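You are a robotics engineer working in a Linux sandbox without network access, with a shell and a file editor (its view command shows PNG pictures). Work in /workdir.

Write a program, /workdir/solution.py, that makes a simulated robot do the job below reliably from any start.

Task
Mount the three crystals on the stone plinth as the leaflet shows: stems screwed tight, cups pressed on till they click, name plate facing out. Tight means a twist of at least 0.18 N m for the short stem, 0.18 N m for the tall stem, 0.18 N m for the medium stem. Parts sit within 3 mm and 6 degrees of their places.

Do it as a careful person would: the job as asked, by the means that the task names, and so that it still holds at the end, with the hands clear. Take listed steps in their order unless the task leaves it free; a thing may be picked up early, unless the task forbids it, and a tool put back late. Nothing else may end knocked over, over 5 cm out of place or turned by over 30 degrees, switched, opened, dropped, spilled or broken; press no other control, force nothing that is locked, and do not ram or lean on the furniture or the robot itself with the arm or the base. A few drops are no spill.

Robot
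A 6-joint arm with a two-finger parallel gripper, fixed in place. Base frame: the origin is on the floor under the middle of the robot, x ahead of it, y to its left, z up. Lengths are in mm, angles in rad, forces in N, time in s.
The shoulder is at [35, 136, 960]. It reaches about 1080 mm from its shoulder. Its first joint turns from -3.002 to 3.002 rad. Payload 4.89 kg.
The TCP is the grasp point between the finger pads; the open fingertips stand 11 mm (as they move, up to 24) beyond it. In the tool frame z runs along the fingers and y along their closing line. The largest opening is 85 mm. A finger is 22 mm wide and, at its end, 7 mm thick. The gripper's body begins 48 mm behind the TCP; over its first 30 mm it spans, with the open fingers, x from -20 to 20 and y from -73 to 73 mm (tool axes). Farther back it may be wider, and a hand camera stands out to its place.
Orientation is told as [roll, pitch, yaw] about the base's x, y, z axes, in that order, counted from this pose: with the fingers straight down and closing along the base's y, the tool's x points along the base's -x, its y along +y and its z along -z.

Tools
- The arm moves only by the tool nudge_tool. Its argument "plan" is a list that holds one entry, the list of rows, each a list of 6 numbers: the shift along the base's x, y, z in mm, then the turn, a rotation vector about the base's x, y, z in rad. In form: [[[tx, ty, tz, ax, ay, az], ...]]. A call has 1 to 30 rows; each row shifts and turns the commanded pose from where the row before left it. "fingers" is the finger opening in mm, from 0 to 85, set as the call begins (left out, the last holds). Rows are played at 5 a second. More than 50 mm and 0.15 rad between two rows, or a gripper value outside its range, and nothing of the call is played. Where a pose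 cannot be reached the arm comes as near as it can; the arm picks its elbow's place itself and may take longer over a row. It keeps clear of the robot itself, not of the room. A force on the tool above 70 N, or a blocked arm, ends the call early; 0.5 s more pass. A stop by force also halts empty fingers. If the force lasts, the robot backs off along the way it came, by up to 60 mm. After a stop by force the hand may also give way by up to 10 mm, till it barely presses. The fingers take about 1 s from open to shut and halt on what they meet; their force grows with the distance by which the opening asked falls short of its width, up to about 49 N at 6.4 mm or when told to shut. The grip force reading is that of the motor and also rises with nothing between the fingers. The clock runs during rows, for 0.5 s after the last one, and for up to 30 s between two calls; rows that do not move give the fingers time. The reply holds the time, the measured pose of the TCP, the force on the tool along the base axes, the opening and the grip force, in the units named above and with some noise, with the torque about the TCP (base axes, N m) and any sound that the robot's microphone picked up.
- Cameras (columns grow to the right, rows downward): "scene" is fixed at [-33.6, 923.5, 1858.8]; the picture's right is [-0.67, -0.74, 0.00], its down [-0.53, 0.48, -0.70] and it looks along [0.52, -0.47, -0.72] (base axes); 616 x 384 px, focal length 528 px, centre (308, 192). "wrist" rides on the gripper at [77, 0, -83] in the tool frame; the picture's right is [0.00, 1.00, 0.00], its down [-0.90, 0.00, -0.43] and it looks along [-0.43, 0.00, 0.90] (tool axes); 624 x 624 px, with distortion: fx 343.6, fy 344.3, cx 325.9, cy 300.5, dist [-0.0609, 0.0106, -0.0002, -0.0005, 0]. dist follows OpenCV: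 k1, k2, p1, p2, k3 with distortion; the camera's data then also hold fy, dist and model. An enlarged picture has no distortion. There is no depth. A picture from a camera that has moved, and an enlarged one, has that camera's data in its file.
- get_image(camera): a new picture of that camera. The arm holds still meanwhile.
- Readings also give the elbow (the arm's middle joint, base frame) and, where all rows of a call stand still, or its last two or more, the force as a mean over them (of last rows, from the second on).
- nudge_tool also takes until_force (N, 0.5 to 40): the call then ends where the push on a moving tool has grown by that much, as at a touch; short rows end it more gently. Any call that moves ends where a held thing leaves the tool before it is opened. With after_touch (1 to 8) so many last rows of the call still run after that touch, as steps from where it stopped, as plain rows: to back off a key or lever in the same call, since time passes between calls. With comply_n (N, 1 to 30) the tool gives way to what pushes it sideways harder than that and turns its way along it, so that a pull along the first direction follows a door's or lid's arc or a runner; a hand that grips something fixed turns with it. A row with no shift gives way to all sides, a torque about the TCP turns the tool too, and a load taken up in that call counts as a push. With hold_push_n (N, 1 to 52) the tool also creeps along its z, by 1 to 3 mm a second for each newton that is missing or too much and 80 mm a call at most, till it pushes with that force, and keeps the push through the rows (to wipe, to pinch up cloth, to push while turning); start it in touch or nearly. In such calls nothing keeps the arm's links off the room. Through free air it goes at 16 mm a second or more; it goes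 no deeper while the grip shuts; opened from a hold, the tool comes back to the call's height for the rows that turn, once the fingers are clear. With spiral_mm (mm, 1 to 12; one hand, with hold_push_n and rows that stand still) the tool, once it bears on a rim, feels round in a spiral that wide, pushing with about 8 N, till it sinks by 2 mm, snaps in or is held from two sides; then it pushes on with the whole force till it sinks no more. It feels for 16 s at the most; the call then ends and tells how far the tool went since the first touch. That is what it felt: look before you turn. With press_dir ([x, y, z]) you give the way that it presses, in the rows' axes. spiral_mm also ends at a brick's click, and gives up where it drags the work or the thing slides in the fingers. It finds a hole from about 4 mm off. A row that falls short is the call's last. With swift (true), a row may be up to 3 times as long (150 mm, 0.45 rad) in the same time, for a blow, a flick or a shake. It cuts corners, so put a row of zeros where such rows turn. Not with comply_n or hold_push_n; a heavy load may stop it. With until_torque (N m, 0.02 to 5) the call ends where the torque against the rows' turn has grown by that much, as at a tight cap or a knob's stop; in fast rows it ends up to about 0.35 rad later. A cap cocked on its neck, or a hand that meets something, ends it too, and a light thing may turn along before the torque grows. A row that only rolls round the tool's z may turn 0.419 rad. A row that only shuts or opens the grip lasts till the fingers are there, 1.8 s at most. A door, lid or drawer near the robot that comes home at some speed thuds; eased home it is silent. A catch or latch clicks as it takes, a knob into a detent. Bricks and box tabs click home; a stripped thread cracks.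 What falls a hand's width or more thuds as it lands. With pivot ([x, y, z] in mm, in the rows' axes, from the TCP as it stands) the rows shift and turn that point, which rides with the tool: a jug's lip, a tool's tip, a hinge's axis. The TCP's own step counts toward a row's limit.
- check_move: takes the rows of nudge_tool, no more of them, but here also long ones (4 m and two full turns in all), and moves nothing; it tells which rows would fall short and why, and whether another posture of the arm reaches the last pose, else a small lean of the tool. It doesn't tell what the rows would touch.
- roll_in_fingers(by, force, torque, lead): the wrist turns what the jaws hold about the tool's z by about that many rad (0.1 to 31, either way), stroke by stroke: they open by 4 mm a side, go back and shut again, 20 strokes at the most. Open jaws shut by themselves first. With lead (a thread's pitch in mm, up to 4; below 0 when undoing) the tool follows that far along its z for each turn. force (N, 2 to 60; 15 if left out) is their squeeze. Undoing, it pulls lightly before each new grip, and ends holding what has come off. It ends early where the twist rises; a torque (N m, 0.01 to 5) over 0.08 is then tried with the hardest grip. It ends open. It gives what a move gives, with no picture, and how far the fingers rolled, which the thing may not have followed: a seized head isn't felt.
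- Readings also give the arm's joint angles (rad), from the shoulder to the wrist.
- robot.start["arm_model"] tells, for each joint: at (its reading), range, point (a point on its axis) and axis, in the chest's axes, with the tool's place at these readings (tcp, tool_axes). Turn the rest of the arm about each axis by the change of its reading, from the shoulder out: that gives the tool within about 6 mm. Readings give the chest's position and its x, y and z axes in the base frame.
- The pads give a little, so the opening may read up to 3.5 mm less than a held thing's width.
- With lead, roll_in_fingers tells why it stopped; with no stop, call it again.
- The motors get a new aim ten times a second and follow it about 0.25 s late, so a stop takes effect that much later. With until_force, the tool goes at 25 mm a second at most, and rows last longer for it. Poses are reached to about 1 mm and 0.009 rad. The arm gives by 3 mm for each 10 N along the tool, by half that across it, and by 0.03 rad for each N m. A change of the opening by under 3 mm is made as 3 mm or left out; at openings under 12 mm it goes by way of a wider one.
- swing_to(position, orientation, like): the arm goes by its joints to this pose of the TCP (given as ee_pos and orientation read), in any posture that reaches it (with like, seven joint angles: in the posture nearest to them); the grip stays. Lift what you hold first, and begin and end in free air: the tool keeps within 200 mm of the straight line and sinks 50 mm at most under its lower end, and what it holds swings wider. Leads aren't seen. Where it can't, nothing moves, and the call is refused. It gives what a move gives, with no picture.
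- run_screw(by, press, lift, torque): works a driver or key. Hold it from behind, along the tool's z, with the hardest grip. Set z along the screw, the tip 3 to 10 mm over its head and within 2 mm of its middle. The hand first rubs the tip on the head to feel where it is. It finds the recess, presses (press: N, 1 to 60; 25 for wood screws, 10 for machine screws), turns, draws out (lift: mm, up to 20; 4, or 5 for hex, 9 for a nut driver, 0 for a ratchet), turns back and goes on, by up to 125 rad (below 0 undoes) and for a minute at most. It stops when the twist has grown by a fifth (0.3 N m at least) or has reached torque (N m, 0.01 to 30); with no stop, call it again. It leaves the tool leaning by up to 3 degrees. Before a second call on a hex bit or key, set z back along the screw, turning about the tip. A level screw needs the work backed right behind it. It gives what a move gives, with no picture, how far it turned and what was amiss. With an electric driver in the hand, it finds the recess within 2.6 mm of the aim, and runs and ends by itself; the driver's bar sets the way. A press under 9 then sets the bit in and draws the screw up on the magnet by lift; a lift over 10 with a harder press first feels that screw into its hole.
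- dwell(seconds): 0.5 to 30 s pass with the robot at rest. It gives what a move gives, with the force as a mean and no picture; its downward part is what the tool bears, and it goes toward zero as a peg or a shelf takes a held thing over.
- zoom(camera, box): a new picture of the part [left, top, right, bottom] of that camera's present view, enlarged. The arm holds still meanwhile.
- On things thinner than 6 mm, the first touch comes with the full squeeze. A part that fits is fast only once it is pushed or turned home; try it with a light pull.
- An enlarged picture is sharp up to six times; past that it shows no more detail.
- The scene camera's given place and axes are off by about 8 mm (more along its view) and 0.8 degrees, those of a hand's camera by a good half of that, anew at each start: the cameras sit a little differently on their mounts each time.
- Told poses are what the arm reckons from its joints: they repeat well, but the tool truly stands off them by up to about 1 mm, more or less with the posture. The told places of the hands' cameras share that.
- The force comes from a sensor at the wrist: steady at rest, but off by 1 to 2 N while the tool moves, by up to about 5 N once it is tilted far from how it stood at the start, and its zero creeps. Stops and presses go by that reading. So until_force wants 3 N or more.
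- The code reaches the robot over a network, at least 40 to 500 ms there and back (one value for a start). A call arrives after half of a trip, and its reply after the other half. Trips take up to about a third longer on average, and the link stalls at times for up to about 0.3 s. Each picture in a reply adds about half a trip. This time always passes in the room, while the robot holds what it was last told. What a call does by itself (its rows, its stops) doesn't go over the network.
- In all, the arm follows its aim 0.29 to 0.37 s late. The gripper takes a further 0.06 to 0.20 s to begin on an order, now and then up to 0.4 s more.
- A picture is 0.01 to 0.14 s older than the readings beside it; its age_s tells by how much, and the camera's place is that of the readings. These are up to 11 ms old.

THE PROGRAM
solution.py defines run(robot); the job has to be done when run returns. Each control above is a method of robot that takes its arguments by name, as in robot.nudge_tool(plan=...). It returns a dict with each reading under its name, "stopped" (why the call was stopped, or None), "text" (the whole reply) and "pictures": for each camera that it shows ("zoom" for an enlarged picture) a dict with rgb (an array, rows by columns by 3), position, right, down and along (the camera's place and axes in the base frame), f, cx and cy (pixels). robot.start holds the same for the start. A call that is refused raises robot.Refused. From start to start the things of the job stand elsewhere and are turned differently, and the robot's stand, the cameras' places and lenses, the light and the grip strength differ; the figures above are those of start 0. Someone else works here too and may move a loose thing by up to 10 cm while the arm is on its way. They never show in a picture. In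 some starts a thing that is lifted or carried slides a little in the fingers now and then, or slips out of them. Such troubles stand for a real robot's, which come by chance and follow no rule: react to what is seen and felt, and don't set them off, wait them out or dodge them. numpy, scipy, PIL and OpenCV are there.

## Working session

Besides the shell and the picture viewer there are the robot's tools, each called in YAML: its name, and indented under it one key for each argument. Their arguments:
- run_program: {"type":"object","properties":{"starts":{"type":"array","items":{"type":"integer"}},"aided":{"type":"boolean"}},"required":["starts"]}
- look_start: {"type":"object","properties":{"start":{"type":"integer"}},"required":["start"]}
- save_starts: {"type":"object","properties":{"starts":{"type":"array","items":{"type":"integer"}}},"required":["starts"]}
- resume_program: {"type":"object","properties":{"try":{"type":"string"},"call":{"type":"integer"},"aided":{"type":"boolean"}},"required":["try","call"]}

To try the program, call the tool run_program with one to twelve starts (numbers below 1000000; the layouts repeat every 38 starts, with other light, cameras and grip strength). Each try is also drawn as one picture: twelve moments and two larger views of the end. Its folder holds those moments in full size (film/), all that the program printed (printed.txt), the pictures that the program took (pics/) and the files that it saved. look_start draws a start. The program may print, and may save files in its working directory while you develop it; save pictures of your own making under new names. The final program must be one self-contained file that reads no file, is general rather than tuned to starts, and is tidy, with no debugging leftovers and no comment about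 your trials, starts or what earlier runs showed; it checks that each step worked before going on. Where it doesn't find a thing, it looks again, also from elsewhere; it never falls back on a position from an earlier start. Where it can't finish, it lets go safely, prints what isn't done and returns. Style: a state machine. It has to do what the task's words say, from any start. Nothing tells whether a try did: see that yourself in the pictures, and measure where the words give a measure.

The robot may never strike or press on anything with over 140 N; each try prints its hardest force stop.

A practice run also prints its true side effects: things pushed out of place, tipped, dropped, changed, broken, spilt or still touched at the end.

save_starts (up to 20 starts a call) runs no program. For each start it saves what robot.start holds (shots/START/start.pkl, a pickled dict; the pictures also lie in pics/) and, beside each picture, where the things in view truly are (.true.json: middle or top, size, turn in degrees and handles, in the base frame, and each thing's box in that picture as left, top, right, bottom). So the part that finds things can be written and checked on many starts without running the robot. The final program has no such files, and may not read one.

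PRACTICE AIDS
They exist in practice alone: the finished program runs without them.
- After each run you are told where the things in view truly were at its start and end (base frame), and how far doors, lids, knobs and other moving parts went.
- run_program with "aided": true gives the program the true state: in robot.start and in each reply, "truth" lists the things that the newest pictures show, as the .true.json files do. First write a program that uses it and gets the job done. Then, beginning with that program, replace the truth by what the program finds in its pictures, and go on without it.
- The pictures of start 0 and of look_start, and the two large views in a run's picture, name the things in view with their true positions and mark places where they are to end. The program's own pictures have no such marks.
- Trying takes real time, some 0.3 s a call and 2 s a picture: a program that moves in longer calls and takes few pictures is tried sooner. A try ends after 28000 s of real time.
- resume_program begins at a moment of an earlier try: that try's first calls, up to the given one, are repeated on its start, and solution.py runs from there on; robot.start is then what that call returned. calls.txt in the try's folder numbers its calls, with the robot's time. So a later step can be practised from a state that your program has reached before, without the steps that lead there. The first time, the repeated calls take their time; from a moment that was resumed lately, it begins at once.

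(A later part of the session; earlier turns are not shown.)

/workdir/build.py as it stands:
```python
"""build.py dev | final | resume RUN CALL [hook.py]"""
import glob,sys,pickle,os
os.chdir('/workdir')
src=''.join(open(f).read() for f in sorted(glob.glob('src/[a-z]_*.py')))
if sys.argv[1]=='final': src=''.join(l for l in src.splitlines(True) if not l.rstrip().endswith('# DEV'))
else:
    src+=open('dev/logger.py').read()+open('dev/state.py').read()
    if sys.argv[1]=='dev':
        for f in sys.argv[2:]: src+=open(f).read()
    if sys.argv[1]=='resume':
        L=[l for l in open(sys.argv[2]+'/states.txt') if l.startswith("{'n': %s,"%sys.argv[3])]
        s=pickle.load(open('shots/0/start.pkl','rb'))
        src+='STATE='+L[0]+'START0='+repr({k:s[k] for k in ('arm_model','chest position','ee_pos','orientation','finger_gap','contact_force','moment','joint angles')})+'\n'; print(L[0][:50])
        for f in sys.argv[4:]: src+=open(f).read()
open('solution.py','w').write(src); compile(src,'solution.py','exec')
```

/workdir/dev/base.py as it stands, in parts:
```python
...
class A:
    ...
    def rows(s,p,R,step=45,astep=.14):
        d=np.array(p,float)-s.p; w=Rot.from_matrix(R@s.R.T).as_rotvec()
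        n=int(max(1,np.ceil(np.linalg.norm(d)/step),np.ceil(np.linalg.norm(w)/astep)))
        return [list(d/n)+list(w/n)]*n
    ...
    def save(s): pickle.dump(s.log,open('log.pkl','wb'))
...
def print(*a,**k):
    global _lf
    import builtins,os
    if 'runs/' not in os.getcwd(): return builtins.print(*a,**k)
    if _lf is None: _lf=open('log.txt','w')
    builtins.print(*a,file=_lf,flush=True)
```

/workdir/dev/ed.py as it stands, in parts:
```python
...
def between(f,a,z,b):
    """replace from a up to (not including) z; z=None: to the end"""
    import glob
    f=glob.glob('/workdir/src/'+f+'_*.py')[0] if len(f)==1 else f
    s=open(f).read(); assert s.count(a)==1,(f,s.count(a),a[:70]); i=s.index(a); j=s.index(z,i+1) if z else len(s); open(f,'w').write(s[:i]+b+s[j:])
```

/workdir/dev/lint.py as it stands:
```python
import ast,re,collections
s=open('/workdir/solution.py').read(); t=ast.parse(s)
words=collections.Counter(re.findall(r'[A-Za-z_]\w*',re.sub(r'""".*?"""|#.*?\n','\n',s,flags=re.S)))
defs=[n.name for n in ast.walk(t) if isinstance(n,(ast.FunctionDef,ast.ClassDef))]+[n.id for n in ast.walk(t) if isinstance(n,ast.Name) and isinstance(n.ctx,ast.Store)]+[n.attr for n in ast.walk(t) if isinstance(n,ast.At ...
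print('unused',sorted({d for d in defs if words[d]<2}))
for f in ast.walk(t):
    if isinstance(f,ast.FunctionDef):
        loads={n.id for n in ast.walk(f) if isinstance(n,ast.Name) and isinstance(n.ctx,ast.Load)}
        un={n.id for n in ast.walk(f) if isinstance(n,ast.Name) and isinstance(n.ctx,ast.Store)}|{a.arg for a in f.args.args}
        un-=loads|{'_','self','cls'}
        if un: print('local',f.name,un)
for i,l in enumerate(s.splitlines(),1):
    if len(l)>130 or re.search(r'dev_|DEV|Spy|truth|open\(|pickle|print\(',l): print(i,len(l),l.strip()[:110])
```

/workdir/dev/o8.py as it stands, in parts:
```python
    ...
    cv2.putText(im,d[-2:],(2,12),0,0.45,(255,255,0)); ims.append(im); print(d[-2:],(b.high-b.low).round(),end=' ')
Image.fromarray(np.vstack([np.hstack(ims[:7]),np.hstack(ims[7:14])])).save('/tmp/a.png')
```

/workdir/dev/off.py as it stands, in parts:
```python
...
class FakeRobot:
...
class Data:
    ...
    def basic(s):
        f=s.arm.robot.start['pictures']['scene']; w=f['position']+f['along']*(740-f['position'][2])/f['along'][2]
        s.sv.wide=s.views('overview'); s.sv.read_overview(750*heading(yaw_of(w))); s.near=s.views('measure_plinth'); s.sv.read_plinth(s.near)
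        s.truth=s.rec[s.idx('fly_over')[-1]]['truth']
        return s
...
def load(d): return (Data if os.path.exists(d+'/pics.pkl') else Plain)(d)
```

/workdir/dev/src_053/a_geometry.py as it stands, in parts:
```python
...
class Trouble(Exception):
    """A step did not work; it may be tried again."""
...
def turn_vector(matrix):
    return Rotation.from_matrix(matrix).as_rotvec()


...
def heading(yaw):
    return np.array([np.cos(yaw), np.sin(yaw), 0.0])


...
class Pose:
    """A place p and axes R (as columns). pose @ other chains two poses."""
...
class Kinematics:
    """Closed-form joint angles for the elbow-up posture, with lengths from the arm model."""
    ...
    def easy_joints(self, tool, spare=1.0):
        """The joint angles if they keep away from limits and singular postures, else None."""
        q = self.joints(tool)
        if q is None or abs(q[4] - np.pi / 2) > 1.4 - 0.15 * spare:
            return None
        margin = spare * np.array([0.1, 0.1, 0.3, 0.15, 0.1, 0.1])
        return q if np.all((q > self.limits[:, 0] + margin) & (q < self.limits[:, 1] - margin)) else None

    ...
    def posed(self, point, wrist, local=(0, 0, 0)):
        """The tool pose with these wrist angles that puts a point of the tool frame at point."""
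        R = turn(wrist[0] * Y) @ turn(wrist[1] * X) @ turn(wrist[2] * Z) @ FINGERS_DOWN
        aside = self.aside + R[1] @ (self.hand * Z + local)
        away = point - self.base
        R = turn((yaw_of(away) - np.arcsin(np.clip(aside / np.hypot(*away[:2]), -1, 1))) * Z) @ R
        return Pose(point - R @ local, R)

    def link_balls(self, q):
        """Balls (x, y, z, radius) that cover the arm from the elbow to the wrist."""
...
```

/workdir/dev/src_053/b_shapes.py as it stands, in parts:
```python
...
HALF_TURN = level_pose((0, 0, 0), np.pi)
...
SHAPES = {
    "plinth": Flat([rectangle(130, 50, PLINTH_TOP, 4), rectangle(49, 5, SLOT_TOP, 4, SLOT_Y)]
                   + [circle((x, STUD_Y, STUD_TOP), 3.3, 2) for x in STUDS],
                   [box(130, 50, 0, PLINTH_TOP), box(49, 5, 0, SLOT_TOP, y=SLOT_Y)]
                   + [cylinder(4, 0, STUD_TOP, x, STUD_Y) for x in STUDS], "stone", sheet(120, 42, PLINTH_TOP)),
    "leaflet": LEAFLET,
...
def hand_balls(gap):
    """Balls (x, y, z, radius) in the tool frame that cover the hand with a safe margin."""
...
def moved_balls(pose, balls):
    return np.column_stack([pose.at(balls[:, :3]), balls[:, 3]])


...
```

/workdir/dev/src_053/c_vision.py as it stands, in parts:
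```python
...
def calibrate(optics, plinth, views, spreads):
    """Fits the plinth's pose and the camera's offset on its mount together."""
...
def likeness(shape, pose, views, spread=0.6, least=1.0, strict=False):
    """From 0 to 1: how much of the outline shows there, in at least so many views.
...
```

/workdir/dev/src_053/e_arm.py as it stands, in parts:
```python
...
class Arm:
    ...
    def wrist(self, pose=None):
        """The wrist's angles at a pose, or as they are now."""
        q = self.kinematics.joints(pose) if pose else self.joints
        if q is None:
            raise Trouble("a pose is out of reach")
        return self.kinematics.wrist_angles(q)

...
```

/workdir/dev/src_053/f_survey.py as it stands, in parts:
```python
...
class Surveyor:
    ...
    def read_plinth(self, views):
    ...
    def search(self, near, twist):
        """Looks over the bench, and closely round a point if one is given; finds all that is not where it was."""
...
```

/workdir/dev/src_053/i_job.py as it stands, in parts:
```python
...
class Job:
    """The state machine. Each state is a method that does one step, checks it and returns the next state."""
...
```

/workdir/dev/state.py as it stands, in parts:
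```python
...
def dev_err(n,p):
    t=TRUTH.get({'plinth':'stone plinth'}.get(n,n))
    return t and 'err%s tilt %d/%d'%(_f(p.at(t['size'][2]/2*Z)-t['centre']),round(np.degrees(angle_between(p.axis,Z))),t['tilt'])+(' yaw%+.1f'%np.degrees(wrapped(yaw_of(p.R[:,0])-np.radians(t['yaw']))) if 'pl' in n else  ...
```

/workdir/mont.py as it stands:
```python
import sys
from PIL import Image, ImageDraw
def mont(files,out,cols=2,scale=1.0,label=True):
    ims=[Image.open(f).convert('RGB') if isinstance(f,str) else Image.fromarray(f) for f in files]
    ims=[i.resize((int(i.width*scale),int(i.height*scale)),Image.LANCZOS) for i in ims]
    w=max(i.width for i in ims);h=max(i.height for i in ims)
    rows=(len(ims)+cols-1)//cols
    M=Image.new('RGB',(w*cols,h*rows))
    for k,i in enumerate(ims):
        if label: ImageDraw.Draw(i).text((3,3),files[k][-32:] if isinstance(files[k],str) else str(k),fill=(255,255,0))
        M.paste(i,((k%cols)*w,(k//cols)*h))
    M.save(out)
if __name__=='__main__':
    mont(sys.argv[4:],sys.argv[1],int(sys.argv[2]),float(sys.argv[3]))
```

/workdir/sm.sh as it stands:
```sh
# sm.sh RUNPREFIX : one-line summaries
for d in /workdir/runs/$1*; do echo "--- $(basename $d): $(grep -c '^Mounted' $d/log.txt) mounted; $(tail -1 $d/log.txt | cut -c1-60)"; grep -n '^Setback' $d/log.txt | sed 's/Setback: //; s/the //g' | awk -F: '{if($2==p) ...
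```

run_program:
  starts: [1002,1007]
  aided: true

```text
start 1002: the program ran to its end; ended at 842 s after 386 calls; force stops 2, the hardest at 70 N; side effects: none; picture: runs/054_start1002/film.png
truly, at the start (base frame, mm): stone plinth middle [920.0, 262.0, 764.0], turned -84.0 degrees; step plate middle [654.0, 182.0, 761.0], turned -76.0 degrees; name plate middle [956.0, 6.0, 765.0], turned -93.0 degrees; rose quartz ball middle [868.0, -113.0, 764.0], turned 41.0 degrees; amethyst point middle [791.0, -158.0, 778.0], turned -6.0 degrees; selenite tower middle [729.0, -74.0, 774.0], turned 114.0 degrees; short stem middle [622.0, 477.0, 753.0], turned 104.0 degrees; claw cup middle [766.0, 326.0, 757.0], turned -60.0 degrees; tall stem middle [608.0, 372.0, 750.0], turned 111.0 degrees; deep cup middle [691.0, 440.0, 766.0], turned 71.0 degrees; medium stem middle [645.0, 541.0, 753.0], turned -18.0 degrees; wide cup middle [731.0, 639.0, 750.0], turned -42.0 degrees
truly, at the end (base frame, mm): stone plinth middle [920.0, 262.0, 764.0], turned -84.0 degrees; step plate middle [664.0, 181.0, 761.0], turned -77.0 degrees; name plate middle [956.0, 6.0, 765.0], turned -93.0 degrees; rose quartz ball middle [868.0, -113.0, 764.0], turned 41.0 degrees; amethyst point middle [791.0, -158.0, 778.0], turned -6.0 degrees; selenite tower middle [729.0, -74.0, 774.0], turned 114.0 degrees; short stem middle [622.0, 477.0, 753.0], turned 104.0 degrees; claw cup middle [766.0, 326.0, 757.0], turned -60.0 degrees; tall stem middle [608.0, 372.0, 750.0], turned 111.0 degrees; deep cup middle [691.0, 440.0, 766.0], turned 71.0 degrees; medium stem middle [645.0, 541.0, 753.0], turned -18.0 degrees; wide cup middle [731.0, 639.0, 750.0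], turned -42.0 degrees

start 1007: the program ran to its end; ended at 1735 s after 762 calls; force stops 0; side effects: none; picture: runs/054_start1007/film.png
truly, at the start (base frame, mm): stone plinth middle [725.0, 153.0, 764.0], turned -114.0 degrees; step plate middle [556.0, 220.0, 761.0], turned -91.0 degrees; name plate middle [715.0, -75.0, 765.0], turned -90.0 degrees; rose quartz ball middle [511.0, 46.0, 764.0], turned 18.0 degrees; amethyst point middle [775.0, -148.0, 778.0], turned 99.0 degrees; selenite tower middle [479.0, -62.0, 774.0], turned -71.0 degrees; short stem middle [529.0, 449.0, 756.0], turned 175.0 degrees; claw cup middle [831.0, 362.0, 757.0], turned -87.0 degrees; tall stem middle [689.0, 491.0, 759.0], turned 5.0 degrees; deep cup middle [491.0, 354.0, 756.0], turned 8.0 degrees; medium stem middle [553.0, 540.0, 753.0], turned 70.0 degrees; wide cup middle [480.0, 284.0, 750.0], turned 157.0 degrees; plate rest middle [556.0, 220.0, 749.0], turned -91.0 degrees; peg board middle [638.0, 428.0, 749.0], turned -89.0 degrees; crystal board middle [640.0, -75.0, 749.0], turned -90.0 degrees
truly, at the end (base frame, mm): stone plinth middle [725.0, 153.0, 764.0], turned -114.0 degrees; step plate middle [739.0, 148.0, 776.0], turned -114.0 degrees; name plate middle [692.0, 168.0, 789.0], turned -114.0 degrees; rose quartz ball middle [770.0, 221.0, 864.0], turned 39.0 degrees; amethyst point middle [738.0, 148.0, 931.0], turned 111.0 degrees; selenite tower middle [705.0, 75.0, 897.0], turned -50.0 degrees; short stem middle [770.0, 221.0, 806.0], turned 151.0 degrees; claw cup middle [770.0, 221.0, 841.0], turned -129.0 degrees; tall stem middle [738.0, 148.0, 833.0], turned 123.0 degrees; deep cup middle [738.0, 148.0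, 895.0], turned -15.0 degrees; medium stem middle [706.0, 75.0, 818.0], turned 136.0 degrees; wide cup middle [706.0, 75.0, 860.0], turned 164.0 degrees; plate rest middle [556.0, 220.0, 749.0], turned -91.0 degrees; peg board middle [638.0, 428.0, 749.0], turned -89.0 degrees; crystal board middle [640.0, -75.0, 749.0], turned -90.0 degrees
```

```bash
cd /workdir; ./sm.sh 054_start1007 14; grep -n -i "force above\|stopped\|70 N\|too hard" runs/054_start1002/log.txt | cut -c1-200 | head -5; grep -n "feel_in" runs/054_start1002/log.txt | cut -c1-330 | head -12; grep -n -m1 -B4 -A26 "feel_in" runs/054_start1002/log.txt | cut -c1-220
```

```text
--- 054_start1007: 11 mounted; The crystal stand is complete.
148:short stem left fingers.
609:medium stem slid in fingers.
74:#57 t119 shove<draw_near 23 until_force=4.0| [927.6,267.3,813.0] [0.000,-0.001,-1.283] F[-0.2,0.7,1.1] M[-0.09,-0.05,0.02] g0.0/28 stopped in row 20: touch
117:#79 t159 lower<insert<insert 18 until_force=6.0| [910.7,224.2,805.3] [-0.002,0.002,-1.460] F[0.5,0.6,-2.4] M[-0.21,-0.01,0.01] g44.0/37 stopped in row 10: touch
128:#84 t187 lower<put_back 17 until_force=4.0| [663.9,146.3,779.0] [0.002,0.000,-1.335] F[-0.4,0.5,-2.5] M[-0.08,-0.05,0.01] g44.0/37 stopped in row 16: touch
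172:#112 t237 lower<insert<insert 18 until_force=6.0| [906.7,260.7,811.2] [0.000,-0.005,-1.459] F[-0.8,0.4,-1.5] M[-0.07,-0.11,-0.01] g44.0/38 stopped in row 6: touch
174:#113 t244 feel_in<insert<insert 10 hold_push_n=8.0 spiral_mm=3.5| [900.8,259.4,805.3] [0.012,-0.005,-1.487] F[-1.7,0.3,3.2] M[-0.02,-0.15,-0.01] g44.0/38 the tool went since the first touch: [-5.7
119:#80 t176 feel_in<insert<insert 10 hold_push_n=8.0 spiral_mm=3.5| [903.8,223.8,802.4] [0.000,0.002,-1.518] F[-1.5,0.7,3.9] M[-0.19,0.01,-0.03] g44.0/37 the tool went since the first touch: [-7.0, -0.7, -2.7]
174:#113 t244 feel_in<insert<insert 10 hold_push_n=8.0 spiral_mm=3.5| [900.8,259.4,805.3] [0.012,-0.005,-1.487] F[-1.7,0.3,3.2] M[-0.02,-0.15,-0.01] g44.0/38 the tool went since the first touch: [-5.7, -1.2, -6.1]; stopped in row 10: it sank and bears again, or is held from two sides
230:#147 t314 feel_in<insert<insert 10 hold_push_n=8.0 spiral_mm=3.5| [900.5,263.0,805.2] [-0.012,0.003,1.661] F[-1.6,0.1,3.5] M[0.03,0.01,0.00] g44.0/38 the tool went since the first touch: [-5.9, 1.6, -5.9]; stopped in row 10: it sank and bears again, or is held from two sides
287:#182 t385 feel_in<insert<insert 10 hold_push_n=8.0 spiral_mm=3.5| [901.2,260.7,805.1] [0.009,-0.005,-1.494] F[-1.3,-0.3,3.8] M[-0.05,0.02,-0.01] g44.0/38 the tool went since the first touch: [-5.8, 0.2, -5.8]; stopped in row 10: it sank and bears again, or is held from two sides
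341:#214 t452 feel_in<insert<insert 10 hold_push_n=8.0 spiral_mm=3.5| [900.9,260.8,804.9] [-0.014,-0.003,1.672] F[-2.4,0.8,3.4] M[-0.06,-0.06,0.00] g44.0/38 the tool went since the first touch: [-5.5, 0.1, -6.1]; stopped in row 10: it sank and bears again, or is held from two sides
395:#246 t531 feel_in<insert<insert 10 hold_push_n=8.0 spiral_mm=3.5| [893.3,279.4,802.7] [-0.007,0.000,-1.508] F[-1.4,1.2,4.1] M[-0.10,-0.11,0.00] g44.0/38 the tool went since the first touch: [-10.5, -5.0, -2.4]
451:#280 t609 feel_in<insert<insert 10 hold_push_n=8.0 spiral_mm=3.5| [894.6,286.1,803.2] [-0.002,-0.005,1.682] F[-1.2,0.3,3.7] M[-0.13,0.00,0.03] g44.0/38 the tool went since the first touch: [-9.5, 2.1, -2.0]
505:#312 t687 feel_in<insert<insert 10 hold_push_n=8.0 spiral_mm=3.5| [904.8,235.0,803.5] [0.005,0.000,1.686] F[-1.5,0.7,4.0] M[-0.02,0.17,-0.03] g44.0/38 the tool went since the first touch: [-4.4, -1.7, -1.6]
559:#344 t753 feel_in<insert<insert 10 hold_push_n=8.0 spiral_mm=3.5| [908.2,243.3,807.1] [-0.004,0.129,-1.468] F[-2.5,-0.7,4.2] M[0.01,-0.12,-0.03] g44.0/38 the tool went since the first touch: [0.6, -2.7, -1.9]; stops so far: 1, the hardest at 70 N; stopped in row 10: the force on the tool passed its limit at 70 N (the reading
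616:#379 t824 feel_in<insert<insert 10 hold_push_n=8.0 spiral_mm=3.5| [907.6,245.1,804.5] [-0.028,0.000,-1.466] F[-1.7,0.2,3.4] M[-0.09,0.01,0.00] g44.0/38 the tool went since the first touch: [-0.3, -3.7, -6.5]; stops so far: 2, the hardest at 70 N; stopped in row 10: it sank and bears again, or is held from two sides
115-PLINTH 0.57 0.7 err[0.1,0.2,0.3] tilt 0/0 yaw-179.9
116-#78 t156 hover<insert<insert 5 | [910.3,224.3,813.7] [0.000,0.002,-1.460] F[0.0,0.3,-3.5] M[-0.19,-0.01,0.02] g44.0/37 
117-#79 t159 lower<insert<insert 18 until_force=6.0| [910.7,224.2,805.3] [-0.002,0.002,-1.460] F[0.5,0.6,-2.4] M[-0.21,-0.01,0.01] g44.0/37 stopped in row 10: touch
118-LOWERED step plate 11.7
119:#80 t176 feel_in<insert<insert 10 hold_push_n=8.0 spiral_mm=3.5| [903.8,223.8,802.4] [0.000,0.002,-1.518] F[-1.5,0.7,3.9] M[-0.19,0.01,-0.03] g44.0/37 the tool went since the first touch: [-7.0, -0.7, -2.7]
120-FELT step plate 8.8
121-Setback: the step plate did not go in.
122-== recover step plate (call 80, cpu 66, real 211)
123-#81 t178 back_off<recover 6 until_force=20.0| [904.1,221.9,824.0] [0.002,0.000,-1.518] F[-0.3,-0.4,-4.0] M[-0.10,-0.05,-0.01] g44.0/38 
124-#82 pic39 picture_hold<check_hold<recover
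125-HOLD step plate stay 0.83 0.4 slid 0.85 0.7 held: err[0.2,0.2,-0.4] tilt 0/1 yaw-180.0 seen: err[0.4,-0.6,0.1] tilt 0/1 yaw-180.0
126-== put_back step plate (call 82, cpu 67, real 215)
127-#83 t183 travel<put_back 13 | [663.8,145.9,798.0] [-0.003,-0.005,-1.337] F[0.1,0.2,-4.4] M[-0.17,-0.01,0.01] g44.0/37 
128-#84 t187 lower<put_back 17 until_force=4.0| [663.9,146.3,779.0] [0.002,0.000,-1.335] F[-0.4,0.5,-2.5] M[-0.08,-0.05,0.01] g44.0/37 stopped in row 16: touch
129-LOWERED step plate 0.1
130-#85 t189 fingers<let_go<put_back 1 fingers=50.0| [664.0,146.3,779.0] [0.002,0.000,-1.335] F[-0.1,0.2,-1.1] M[-0.03,-0.05,-0.01] g50.3/0 
131-#86 t191 let_go<put_back 6 | [663.0,146.3,824.4] [0.002,0.000,-1.335] F[-0.3,0.5,-1.0] M[-0.08,-0.05,-0.02] g50.3/0 
132-Setback: the step plate had to be put back.
133-== recover step plate (call 86, cpu 67, real 224)
134-== locate step plate (call 86, cpu 67, real 224)
135-#87 t193 fingers<travel<look_round 1 fingers=85.0| [663.0,146.2,824.3] [0.002,0.000,-1.335] F[-0.4,0.6,-1.0] M[-0.08,-0.07,-0.01] g85.2/0 
136-#88 t195 travel<look_round<inspect 7 | [695.8,99.6,916.0] [-0.045,0.316,-1.180] F[-0.4,-0.6,0.1] M[0.06,-0.04,-0.03] g85.2/0 
137-#89 pic40 look_round<inspect<locate
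138-#90 t198 travel<look_round<inspect 9 | [569.7,92.0,890.3] [0.719,0.060,-1.155] F[-1.5,0.6,-0.8] M[-0.01,-0.22,-0.16] g85.2/0 
139-#91 pic41 look_round<inspect<locate
140-#92 t202 travel<look_round<inspect 14 | [686.6,250.5,923.3] [-0.459,-0.295,-0.524] F[1.4,-0.3,-0.5] M[0.01,0.17,-0.10] g85.2/0 
141-#93 pic42 look_round<inspect<locate
142-INSPECT step plate 0.79 [ 0.4 -0.2  0.1] err[0.8,0.5,0.7] tilt 0/0 yaw+179.6
143-== decide step plate (call 93, cpu 68, real 233)
144-MISFIT step plate 262.6 -14.6 0.13
145-#94 t207 travel<look_round<inspect 16 | [775.0,147.6,919.7] [0.902,-0.110,-0.984] F[-2.6,0.3,-1.2] M[0.05,-0.36,-0.25] g85.2/0 
```

```bash
cd /workdir && python - <<'EOF'
exec(open('/workdir/dev/ed.py').read())
between('f','    def read_plinth(self, views):','        scene.poses["plinth"], self.first_views','''    def read_plinth(self, views):
        """Fits the plinth both ways round, as only its slot and its studs tell its front from its back."""
        scene, optics, fits = self.scene, self.arm.optics, []
        for facing in (Pose(), HALF_TURN):
            optics.offset = Pose()
            plinth = calibrate(optics, scene.poses["plinth"] @ facing, views + self.wide,
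                               (6, 5, 4, 3, 2, 1.5, 1, 0.7, 0.5, 0.5, 0.4))
            fits.append((likeness(SHAPES["plinth"], plinth, views), plinth, optics.offset))
        (other, _, _), (score, plinth, optics.offset) = sorted(fits, key=lambda entry: entry[0])
        print("PLINTH FIT", round(score, 2), round(other, 2), dev_err("plinth", plinth))  # DEV
        if len(views) < 4 or score < max(0.5, 1.1 * other):
            optics.offset = Pose()
            raise Trouble("the plinth could not be measured")
''')
EOF
grep -n "class Optics" -A 12 src/c_vision.py; grep -n "def camera" -B1 -A 8 src/c_vision.py
cat > /tmp/w.py <<'EOF'
exec(open('/workdir/dev/off.py').read())
D=load('/workdir/runs/053_start1007'); n=[r['n'] for r in D.rec]
T={int(l.split()[0]):float(l.split()[1]) for l in open(D.d+'/calls.txt')}
fl=[k for k in range(len(n)-3) if n[k+1]==n[k]+1 and n[k+3]==n[k+2]+1]
st=[k for k in fl if k-2 not in fl and k-1 not in fl]
print([(k,n[k],T[n[k]]) for k in st])
EOF
OMP_NUM_THREADS=1 python /tmp/w.py
```

```text
13:class Optics:
14-    """What is learnt about the hand camera: its offset on the mount and the bench's tint in it."""
15-
16-    def __init__(self):
17-        self.offset = Pose()
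18-        self.tint = np.zeros(2)
19-
20-
21-class View:
22-    """One picture without distortion, and the maps made from it. These are kept in whole numbers, to save room."""
23-
24-    BINS = 8
25-
43-    @property
44:    def camera(self):
45-        return self.told @ self.optics.offset
46-
47-    @property
48-    def tool(self):
49-        return self.told @ CAMERA.inverse()
50-
51-    def hide(self, corners, rim=1):
52-        """Leaves out what a convex body covers."""
[(12, 33, 62.5), (78, 293, 708.2), (158, 661, 1557.0), (190, 720, 1658.7), (218, 773, 1764.2), (277, 928, 2055.9), (282, 934, 2067.2), (293, 963, 2132.7)]
```

```bash
cd /workdir && cat > /tmp/w.py <<'EOF'
exec(open('/workdir/dev/off.py').read())
D=load('/workdir/runs/053_start1007'); n=[r['n'] for r in D.rec]
ks=list(range(152,158))+list(range(178,190))+list(range(207,218))+list(range(238,245))
ims=[]
for k in ks:
    im=np.array(Image.open(D.files[k]).convert('RGB').resize((190,190))); cv2.putText(im,f'{k}/{n[k]}',(2,12),0,0.45,(0,255,0),1); ims.append(im)
Image.fromarray(np.vstack([np.hstack(ims[k:k+6]) for k in range(0,36,6)])).save('/tmp/a.png')
for k in range(204,219): print(k,n[k],D.rec[k]['position'],D.rec[k]['along'])
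EOF
OMP_NUM_THREADS=1 python /tmp/w.py; sed -n 745,772p runs/053_start1007/calls.txt | tr '\n' ';'
```

```text
204 741 [ 731.8  192.9 1177.4] [ 0.36 -0.14 -0.92]
205 742 [ 731.8  193.  1177.1] [ 0.36 -0.14 -0.92]
206 744 [ 731.6   12.7 1176.8] [ 0.36 -0.14 -0.92]
207 745 [ 731.6   12.7 1176.8] [ 0.36 -0.14 -0.92]
208 747 [ 730.9 -167.  1176.6] [ 0.36 -0.13 -0.92]
209 749 [ 730.9 -166.9 1176.6] [ 0.36 -0.13 -0.92]
210 751 [509.4 339.2 975.7] [ 0.24  0.08 -0.97]
211 753 [360.7 298.4 914.5] [ 0.81  0.23 -0.53]
212 755 [410.4 462.9 943.5] [ 0.63 -0.25 -0.73]
213 758 [438.2 422.4 894.9] [ 0.35 -0.25 -0.9 ]
214 762 [439.1 423.2 850.4] [ 0.35 -0.26 -0.9 ]
215 767 [ 449.4  505.  1091.6] [ 0.41 -0.41 -0.81]
216 769 [ 532.8  244.9 1092.5] [ 0.04  0.11 -0.99]
217 771 [226.7 377.  992. ] [ 0.91 -0.08 -0.4 ]
218 773 [ 524.7 -184.  1176.3] [ 0.39 -0.03 -0.92]
745 1703.2 s nudge_tool;746 1703.6 s zoom;747 1707.4 s nudge_tool;748 1707.8 s zoom;749 1710.8 s nudge_tool;750 1711.1 s zoom;751 1713.4 s nudge_tool;752 1717.0 s nudge_tool;753 1717.3 s zoom;754 1720.5 s nudge_tool;755 1723.0 s nudge_tool;756 1724.2 s nudge_tool;757 1724.5 s zoom;758 1726.9 s nudge_tool;759 1732.6 s nudge_tool;760 1732.9 s zoom;761 1733.6 s zoom;762 1735.8 s nudge_tool;763 1738.0 s nudge_tool;764 1743.9 s nudge_tool;765 1746.1 s nudge_tool;766 1746.4 s zoom;767 1752.2 s nudge_tool;768 1752.6 s zoom;769 1754.3 s nudge_tool;770 1758.7 s nudge_tool;771 1760.3 s nudge_tool;772 1762.3 s nudge_tool;
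```

View /tmp/a.png

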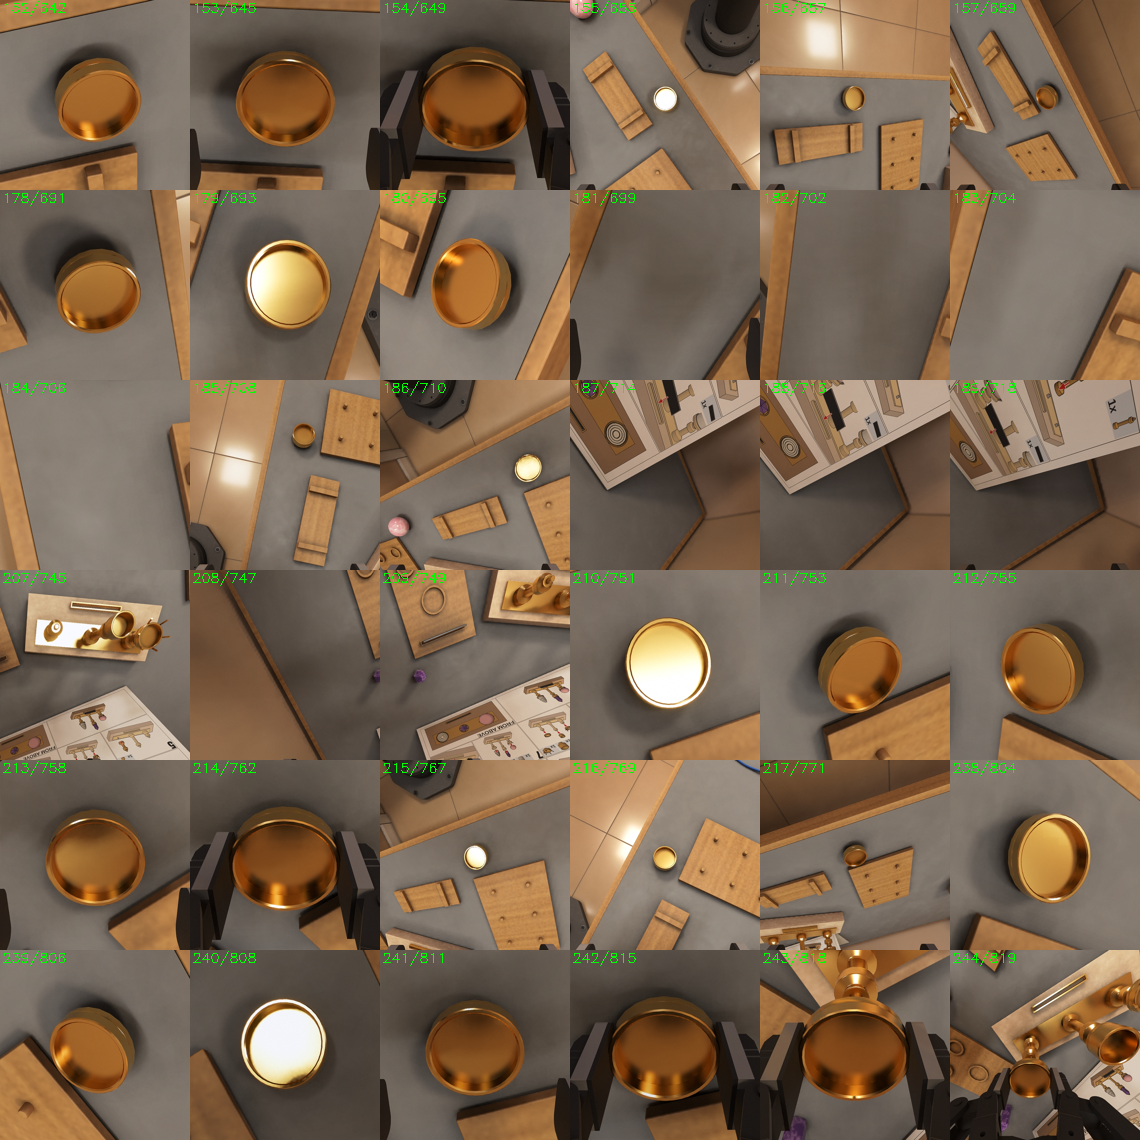

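```bash
cd /workdir && grep zoom runs/053_start1007/calls.txt | sed -n 186,189p; n=$(grep zoom runs/053_start1007/calls.txt | sed -n 187p | cut -d' ' -f1); sed -n "$n,+8p" runs/053_start1007/calls.txt; grep -h -B3 "held up on its way (None)" runs/0[345]*/log.txt | cut -c1-260 | tail -24
cat > solution.py <<'EOF'
def run(robot):
    print(robot.start["text"][:900])
EOF
```

```text
652 1538.1 s zoom
654 1542.1 s zoom
658 1552.0 s zoom
660 1554.7 s zoom
654 1542.1 s zoom
655 1545.0 s nudge_tool
656 1546.4 s nudge_tool
657 1551.6 s nudge_tool
658 1552.0 s zoom
659 1554.3 s nudge_tool
660 1554.7 s zoom
661 1557.0 s nudge_tool
662 1557.4 s zoom
== make_room name plate (call 1043, cpu 531, real 2860)
#1044 t2282 fingers<travel<shove 1 fingers=0.0| [699.7,771.0,874.8] [0.094,-0.779,-0.028] F[1.5,-0.2,-1.5] M[-0.01,0.05,0.09] g0.0/34 
#1045 t2288 travel<shove<make_room 26 | [749.6,719.4,824.1] [-0.934,0.004,2.362] F[0.8,-0.8,21.8] M[0.54,-0.15,0.25] g0.0/34 
Setback: the arm was held up on its way (None).
== recover name plate (call 1045, cpu 570, real 2922)
== locate name plate (call 1045, cpu 570, real 2922)
#1046 t2291 travel<look_round<inspect 11 | [703.7,771.8,856.9] [-0.449,-0.285,1.817] F[1.5,0.6,-0.6] M[-0.06,0.14,0.12] g0.0/34 
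Setback: the arm was held up on its way (None).
```

resume_program:
  try: "053_start1007"
  call: 655

```text
start 1007: the program ran to its end; ended at 1545 s after 0 calls; force stops 0; side effects: none; picture: runs/055_start1007/film.png
truly, at the start (base frame, mm): stone plinth middle [725.0, 153.0, 764.0], turned -114.0 degrees; step plate middle [556.0, 220.0, 761.0], turned -91.0 degrees; name plate middle [715.0, -75.0, 765.0], turned -90.0 degrees; rose quartz ball middle [511.0, 46.0, 764.0], turned 18.0 degrees; amethyst point middle [775.0, -148.0, 778.0], turned 99.0 degrees; selenite tower middle [479.0, -62.0, 774.0], turned -71.0 degrees; short stem middle [529.0, 449.0, 756.0], turned 175.0 degrees; claw cup middle [831.0, 362.0, 757.0], turned -87.0 degrees; tall stem middle [689.0, 491.0, 759.0], turned 5.0 degrees; deep cup middle [491.0, 354.0, 756.0], turned 8.0 degrees; medium stem middle [553.0, 540.0, 753.0], turned 70.0 degrees; wide cup middle [480.0, 284.0, 750.0], turned 157.0 degrees; plate rest middle [556.0, 220.0, 749.0], turned -91.0 degrees; peg board middle [638.0, 428.0, 749.0], turned -89.0 degrees; crystal board middle [640.0, -75.0, 749.0], turned -90.0 degrees
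truly, at the end (base frame, mm): stone plinth middle [725.0, 154.0, 764.0], turned -114.0 degrees; step plate middle [738.0, 148.0, 776.0], turned -114.0 degrees; name plate middle [715.0, -75.0, 765.0], turned -90.0 degrees; rose quartz ball middle [511.0, 46.0, 764.0], turned 18.0 degrees; amethyst point middle [775.0, -148.0, 778.0], turned 99.0 degrees; selenite tower middle [479.0, -62.0, 774.0], turned -71.0 degrees; short stem middle [770.0, 221.0, 806.0], turned 164.0 degrees; claw cup middle [770.0, 221.0, 841.0], turned -54.0 degrees; tall stem middle [738.0, 148.0, 833.0], turned 63.0 degrees; deep cup middle [738.0, 148.0, 895.0], turned -11.0 degrees; medium stem middle [705.0, 75.0, 818.0], turned 133.0 degrees; wide cup middle [500.0, 378.0, 750.0], turned 161.0 degrees; plate rest middle [556.0, 220.0, 749.0], turned -91.0 degrees; peg board middle [638.0, 428.0, 749.0], turned -89.0 degrees
time_s: 1545.0
ee_pos: [325.1, 289.5, 1018.4]
orientation: [0.117, -0.566, -0.368]
contact_force: [0.9, 1.5, -0.1]
moment: [-0.21, 0.1, -0.1]
finger_gap: 85.2
finger_force: 0.1
joint angles: [0.752, -0.314, 0.0, 2.361, 2.429, 2.012, 1.0]
elbow: [-41.0, -84.0, 1363.9]
out of reach, approached as far as the arm can: row 9 (row 9: the arm would meet the robot's body; short by 29.0 mm and 0.087 rad)
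joints allow a turn about the tool's z of: [1.92, -4.014]
chest position: [-0.2, -0.1, 959.9]
chest axes: [[1.0, 0.0, 0.0], [0.0, 1.0, 0.0], [0.0, 0.0, 1.0]]
```

```bash
cd /workdir && cat > dev/h_body.py <<'EOF'
def run(robot):
    import pickle
    J=Job(robot); arm=J.arm; K=arm.kinematics; rng=np.random.default_rng(1); out=[]
    while len(out)<500:
        p=rng.uniform(200,560)*heading(rng.uniform(-1.2,1.0))+rng.uniform(780,1250)*Z
        w=np.array([rng.uniform(-1.1,0.5),rng.uniform(-0.9,0.9),rng.uniform(-2.4,2.4)])
        g=K.posed(p,w); q=K.easy_joints(g,0.5)
        if q is None: continue
        a,first=arm.aim,arm.wrist(); rows=[]
        for t in np.linspace(0,1,7)[1:]:
            b=K.posed(arm.aim.p+t*(p-arm.aim.p),first+t*(w-first)); rows.append([*(b.p-a.p).tolist(),*turn_vector(b.R@a.R.T).tolist()]); a=b
        try: txt=robot.check_move(plan=[rows])['text']
        except robot.Refused as e: txt='REFUSED '+str(e)
        out.append((g.p,g.R,w,q,txt))
    pickle.dump(out,open('body.pkl','wb'))
    print(out[0][4][:400]); print(next((o[4][:600] for o in out if 'body' in o[4]),None)); print(sum('body' in o[4] for o in out))
EOF
python build.py dev dev/h_body.py
```

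```text
(no output)
```

run_program:
  starts: [1007]
  aided: true

```text
start 1007: the program ran to its end; ended at 184 s after 500 calls; force stops 0; side effects: none; picture: runs/056_start1007/film.png
truly, at the start (base frame, mm): stone plinth middle [725.0, 153.0, 764.0], turned -114.0 degrees; step plate middle [556.0, 220.0, 761.0], turned -91.0 degrees; name plate middle [715.0, -75.0, 765.0], turned -90.0 degrees; rose quartz ball middle [511.0, 46.0, 764.0], turned 18.0 degrees; amethyst point middle [775.0, -148.0, 778.0], turned 99.0 degrees; selenite tower middle [479.0, -62.0, 774.0], turned -71.0 degrees; short stem middle [529.0, 449.0, 756.0], turned 175.0 degrees; claw cup middle [831.0, 362.0, 757.0], turned -87.0 degrees; tall stem middle [689.0, 491.0, 759.0], turned 5.0 degrees; deep cup middle [491.0, 354.0, 756.0], turned 8.0 degrees; medium stem middle [553.0, 540.0, 753.0], turned 70.0 degrees; wide cup middle [480.0, 284.0, 750.0], turned 157.0 degrees; plate rest middle [556.0, 220.0, 749.0], turned -91.0 degrees; peg board middle [638.0, 428.0, 749.0], turned -89.0 degrees; crystal board middle [640.0, -75.0, 749.0], turned -90.0 degrees
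truly, at the end (base frame, mm): stone plinth middle [725.0, 153.0, 764.0], turned -114.0 degrees; step plate middle [556.0, 220.0, 761.0], turned -91.0 degrees; name plate middle [715.0, -75.0, 765.0], turned -90.0 degrees; rose quartz ball middle [511.0, 46.0, 764.0], turned 18.0 degrees; amethyst point middle [775.0, -148.0, 778.0], turned 99.0 degrees; selenite tower middle [479.0, -62.0, 774.0], turned -71.0 degrees; short stem middle [529.0, 449.0, 756.0], turned 175.0 degrees; claw cup middle [831.0, 362.0, 757.0], turned -87.0 degrees; tall stem middle [689.0, 491.0, 759.0], turned 5.0 degrees; deep cup middle [491.0, 354.0, 756.0], turned 8.0 degrees; medium stem middle [553.0, 540.0, 753.0], turned 70.0 degrees; wide cup middle [480.0, 284.0, 750.0], turned 157.0 degrees; plate rest middle [556.0, 220.0, 749.0], turned -91.0 degrees; peg board middle [638.0, 428.0, 749.0], turned -89.0 degrees; crystal board middle [640.0, -75.0, 749.0], turned -90.0 degrees
```

```bash
cd /workdir && python build.py final; cat > /tmp/b.py <<'EOF'
exec(open('/workdir/dev/off.py').read())
import re
O=pickle.load(open('/workdir/runs/056_start1007/body.pkl','rb')); K=Kinematics(FakeRobot(1007).start)
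print(K.base,K.limits.T)
C=collections.Counter(re.sub(r'[-\d.]+','N',o[4])[:230] for o in O)
for t,c in C.most_common(5): print(c,t)
print(next(o[4][:500] for o in O if 'body' in o[4]))
bad=np.array([bool(re.search(r"row 6: the arm would meet",o[4])) for o in O]); ok=np.array(['row 6' not in o[4] for o in O]); print(bad.sum(),ok.sum())
Q=np.array([o[3] for o in O])
def feats(o):
    L=K.link_balls(o[3]); H=moved_balls(Pose(o[0],o[1]),hand_balls(85))
    fore=L[3:9]; d=np.min(np.linalg.norm(H[:,None,:3]-fore[None,:,:3],axis=2)-H[:,None,3])
    return [np.min(np.hypot(*(H[:,:2]-K.base[:2]).T)-H[:,3]),np.min(np.linalg.norm(L[11:,:3]-K.base,axis=1)),np.min(np.hypot(*(L[11:,:2]-K.base[:2]).T)),d,np.hypot(*(o[0]-K.base)[:2])]
F=np.hstack([Q,np.array([feats(o) for o in O])])
for k,n in enumerate('q0 q1 q2 q3 q4 q5 handaxis wrist3d wristaxis handfore tcpaxis'.split()): print(n,'bad',np.percentile(F[bad,k],[0,10,50,90,100]),'ok',np.percentile(F[ok,k],[0,3,50,97,100]))
pickle.dump((F,bad,ok),open('/tmp/F.pkl','wb'))
EOF
OMP_NUM_THREADS=1 python /tmp/b.py
```

```text
[ 60.1   0.  960. ] [[-2.97 -1.66  0.03 -1.15 -2.97 -3.05]
 [ 2.97  1.95  2.86  4.76  2.97  3.05]]
468 every row is in reach
13 would fall short: row N (row N: the arm would meet the robot's body; short by N mm and N rad; no clear posture reaches the last pose from here; it does with the tool turned by [N, N, N] rad about the base axes)
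12 would fall short: row N, N (row N: the arm would meet the robot's body; short by N mm and N rad; no clear posture reaches the last pose from here; it does with the tool turned by [N, N, N] rad about the base axes)
4 would fall short: row N, N (row N: the arm would meet the robot's body; short by N mm and N rad; another posture of the arm reaches the last pose)
2 would fall short: row N, N, N (row N: the arm would meet the robot's body; short by N mm and N rad; no clear posture reaches the last pose from here; it does with the tool turned by [N, N, N] rad about the base axes)
would fall short: row 5, 6 (row 5: the arm would meet the robot's body; short by 37.0 mm and 0.209 rad; another posture of the arm reaches the last pose)
13 487
q0 bad [-2.23 -1.94  0.56  0.91  1.16] ok [-2.12 -1.71 -0.42  0.91  1.2 ]
q1 bad [-0.83 -0.69 -0.38 -0.23  0.15] ok [-0.93 -0.8  -0.24  0.52  0.93]
q2 bad [1.73 1.83 2.05 2.45 2.67] ok [0.98 1.52 2.24 2.68 2.71]
q3 bad [0.9  1.1  1.71 2.47 2.75] ok [0.81 1.02 2.03 3.88 4.62]
q4 bad [0.71 0.85 1.79 2.38 2.46] ok [0.67 0.83 1.74 2.41 2.65]
q5 bad [-1.74 -1.43  0.21  1.64  1.87] ok [-2.47 -2.3  -0.19  2.28  2.4 ]
handaxis bad [ 80.02 146.31 247.9  308.29 340.02] ok [ 46.18 119.94 261.25 421.62 463.98]
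wrist3d bad [195.36 270.88 415.81 495.27 529.48] ok [179.17 190.36 345.3  589.93 720.71]
wristaxis bad [ 76.7  115.33 196.52 265.82 289.65] ok [ 54.84  80.05 222.87 414.44 481.11]
handfore bad [142.46 156.42 193.38 207.59 211.12] ok [ 49.05 108.26 190.1  211.96 212.65]
tcpaxis bad [152.02 209.66 379.37 469.14 479.5 ] ok [145.65 196.38 404.21 503.7  530.  ]
```

```bash
cd /workdir && python build.py final && python dev/lint.py && wc solution.py && ls runs | tail -15
```

```text
unused ['__matmul__']
local colour_from {'eye'}
local outline {'eye'}
2592 45 print(f"Setback: {trouble}.")
2669 38 print(f"Mounted: {name}.")
2830 96 print(f"Not done: {', '.join(undone)}." if undone else "The crystal stand is complete.")
  2834  18069 147117 solution.py
052_start99
053_start1000
053_start1001
053_start1002
053_start1003
053_start1004
053_start1005
053_start1006
053_start1007
053_start1008
053_start1009
054_start1002
054_start1007
055_start1007
056_start1007
```

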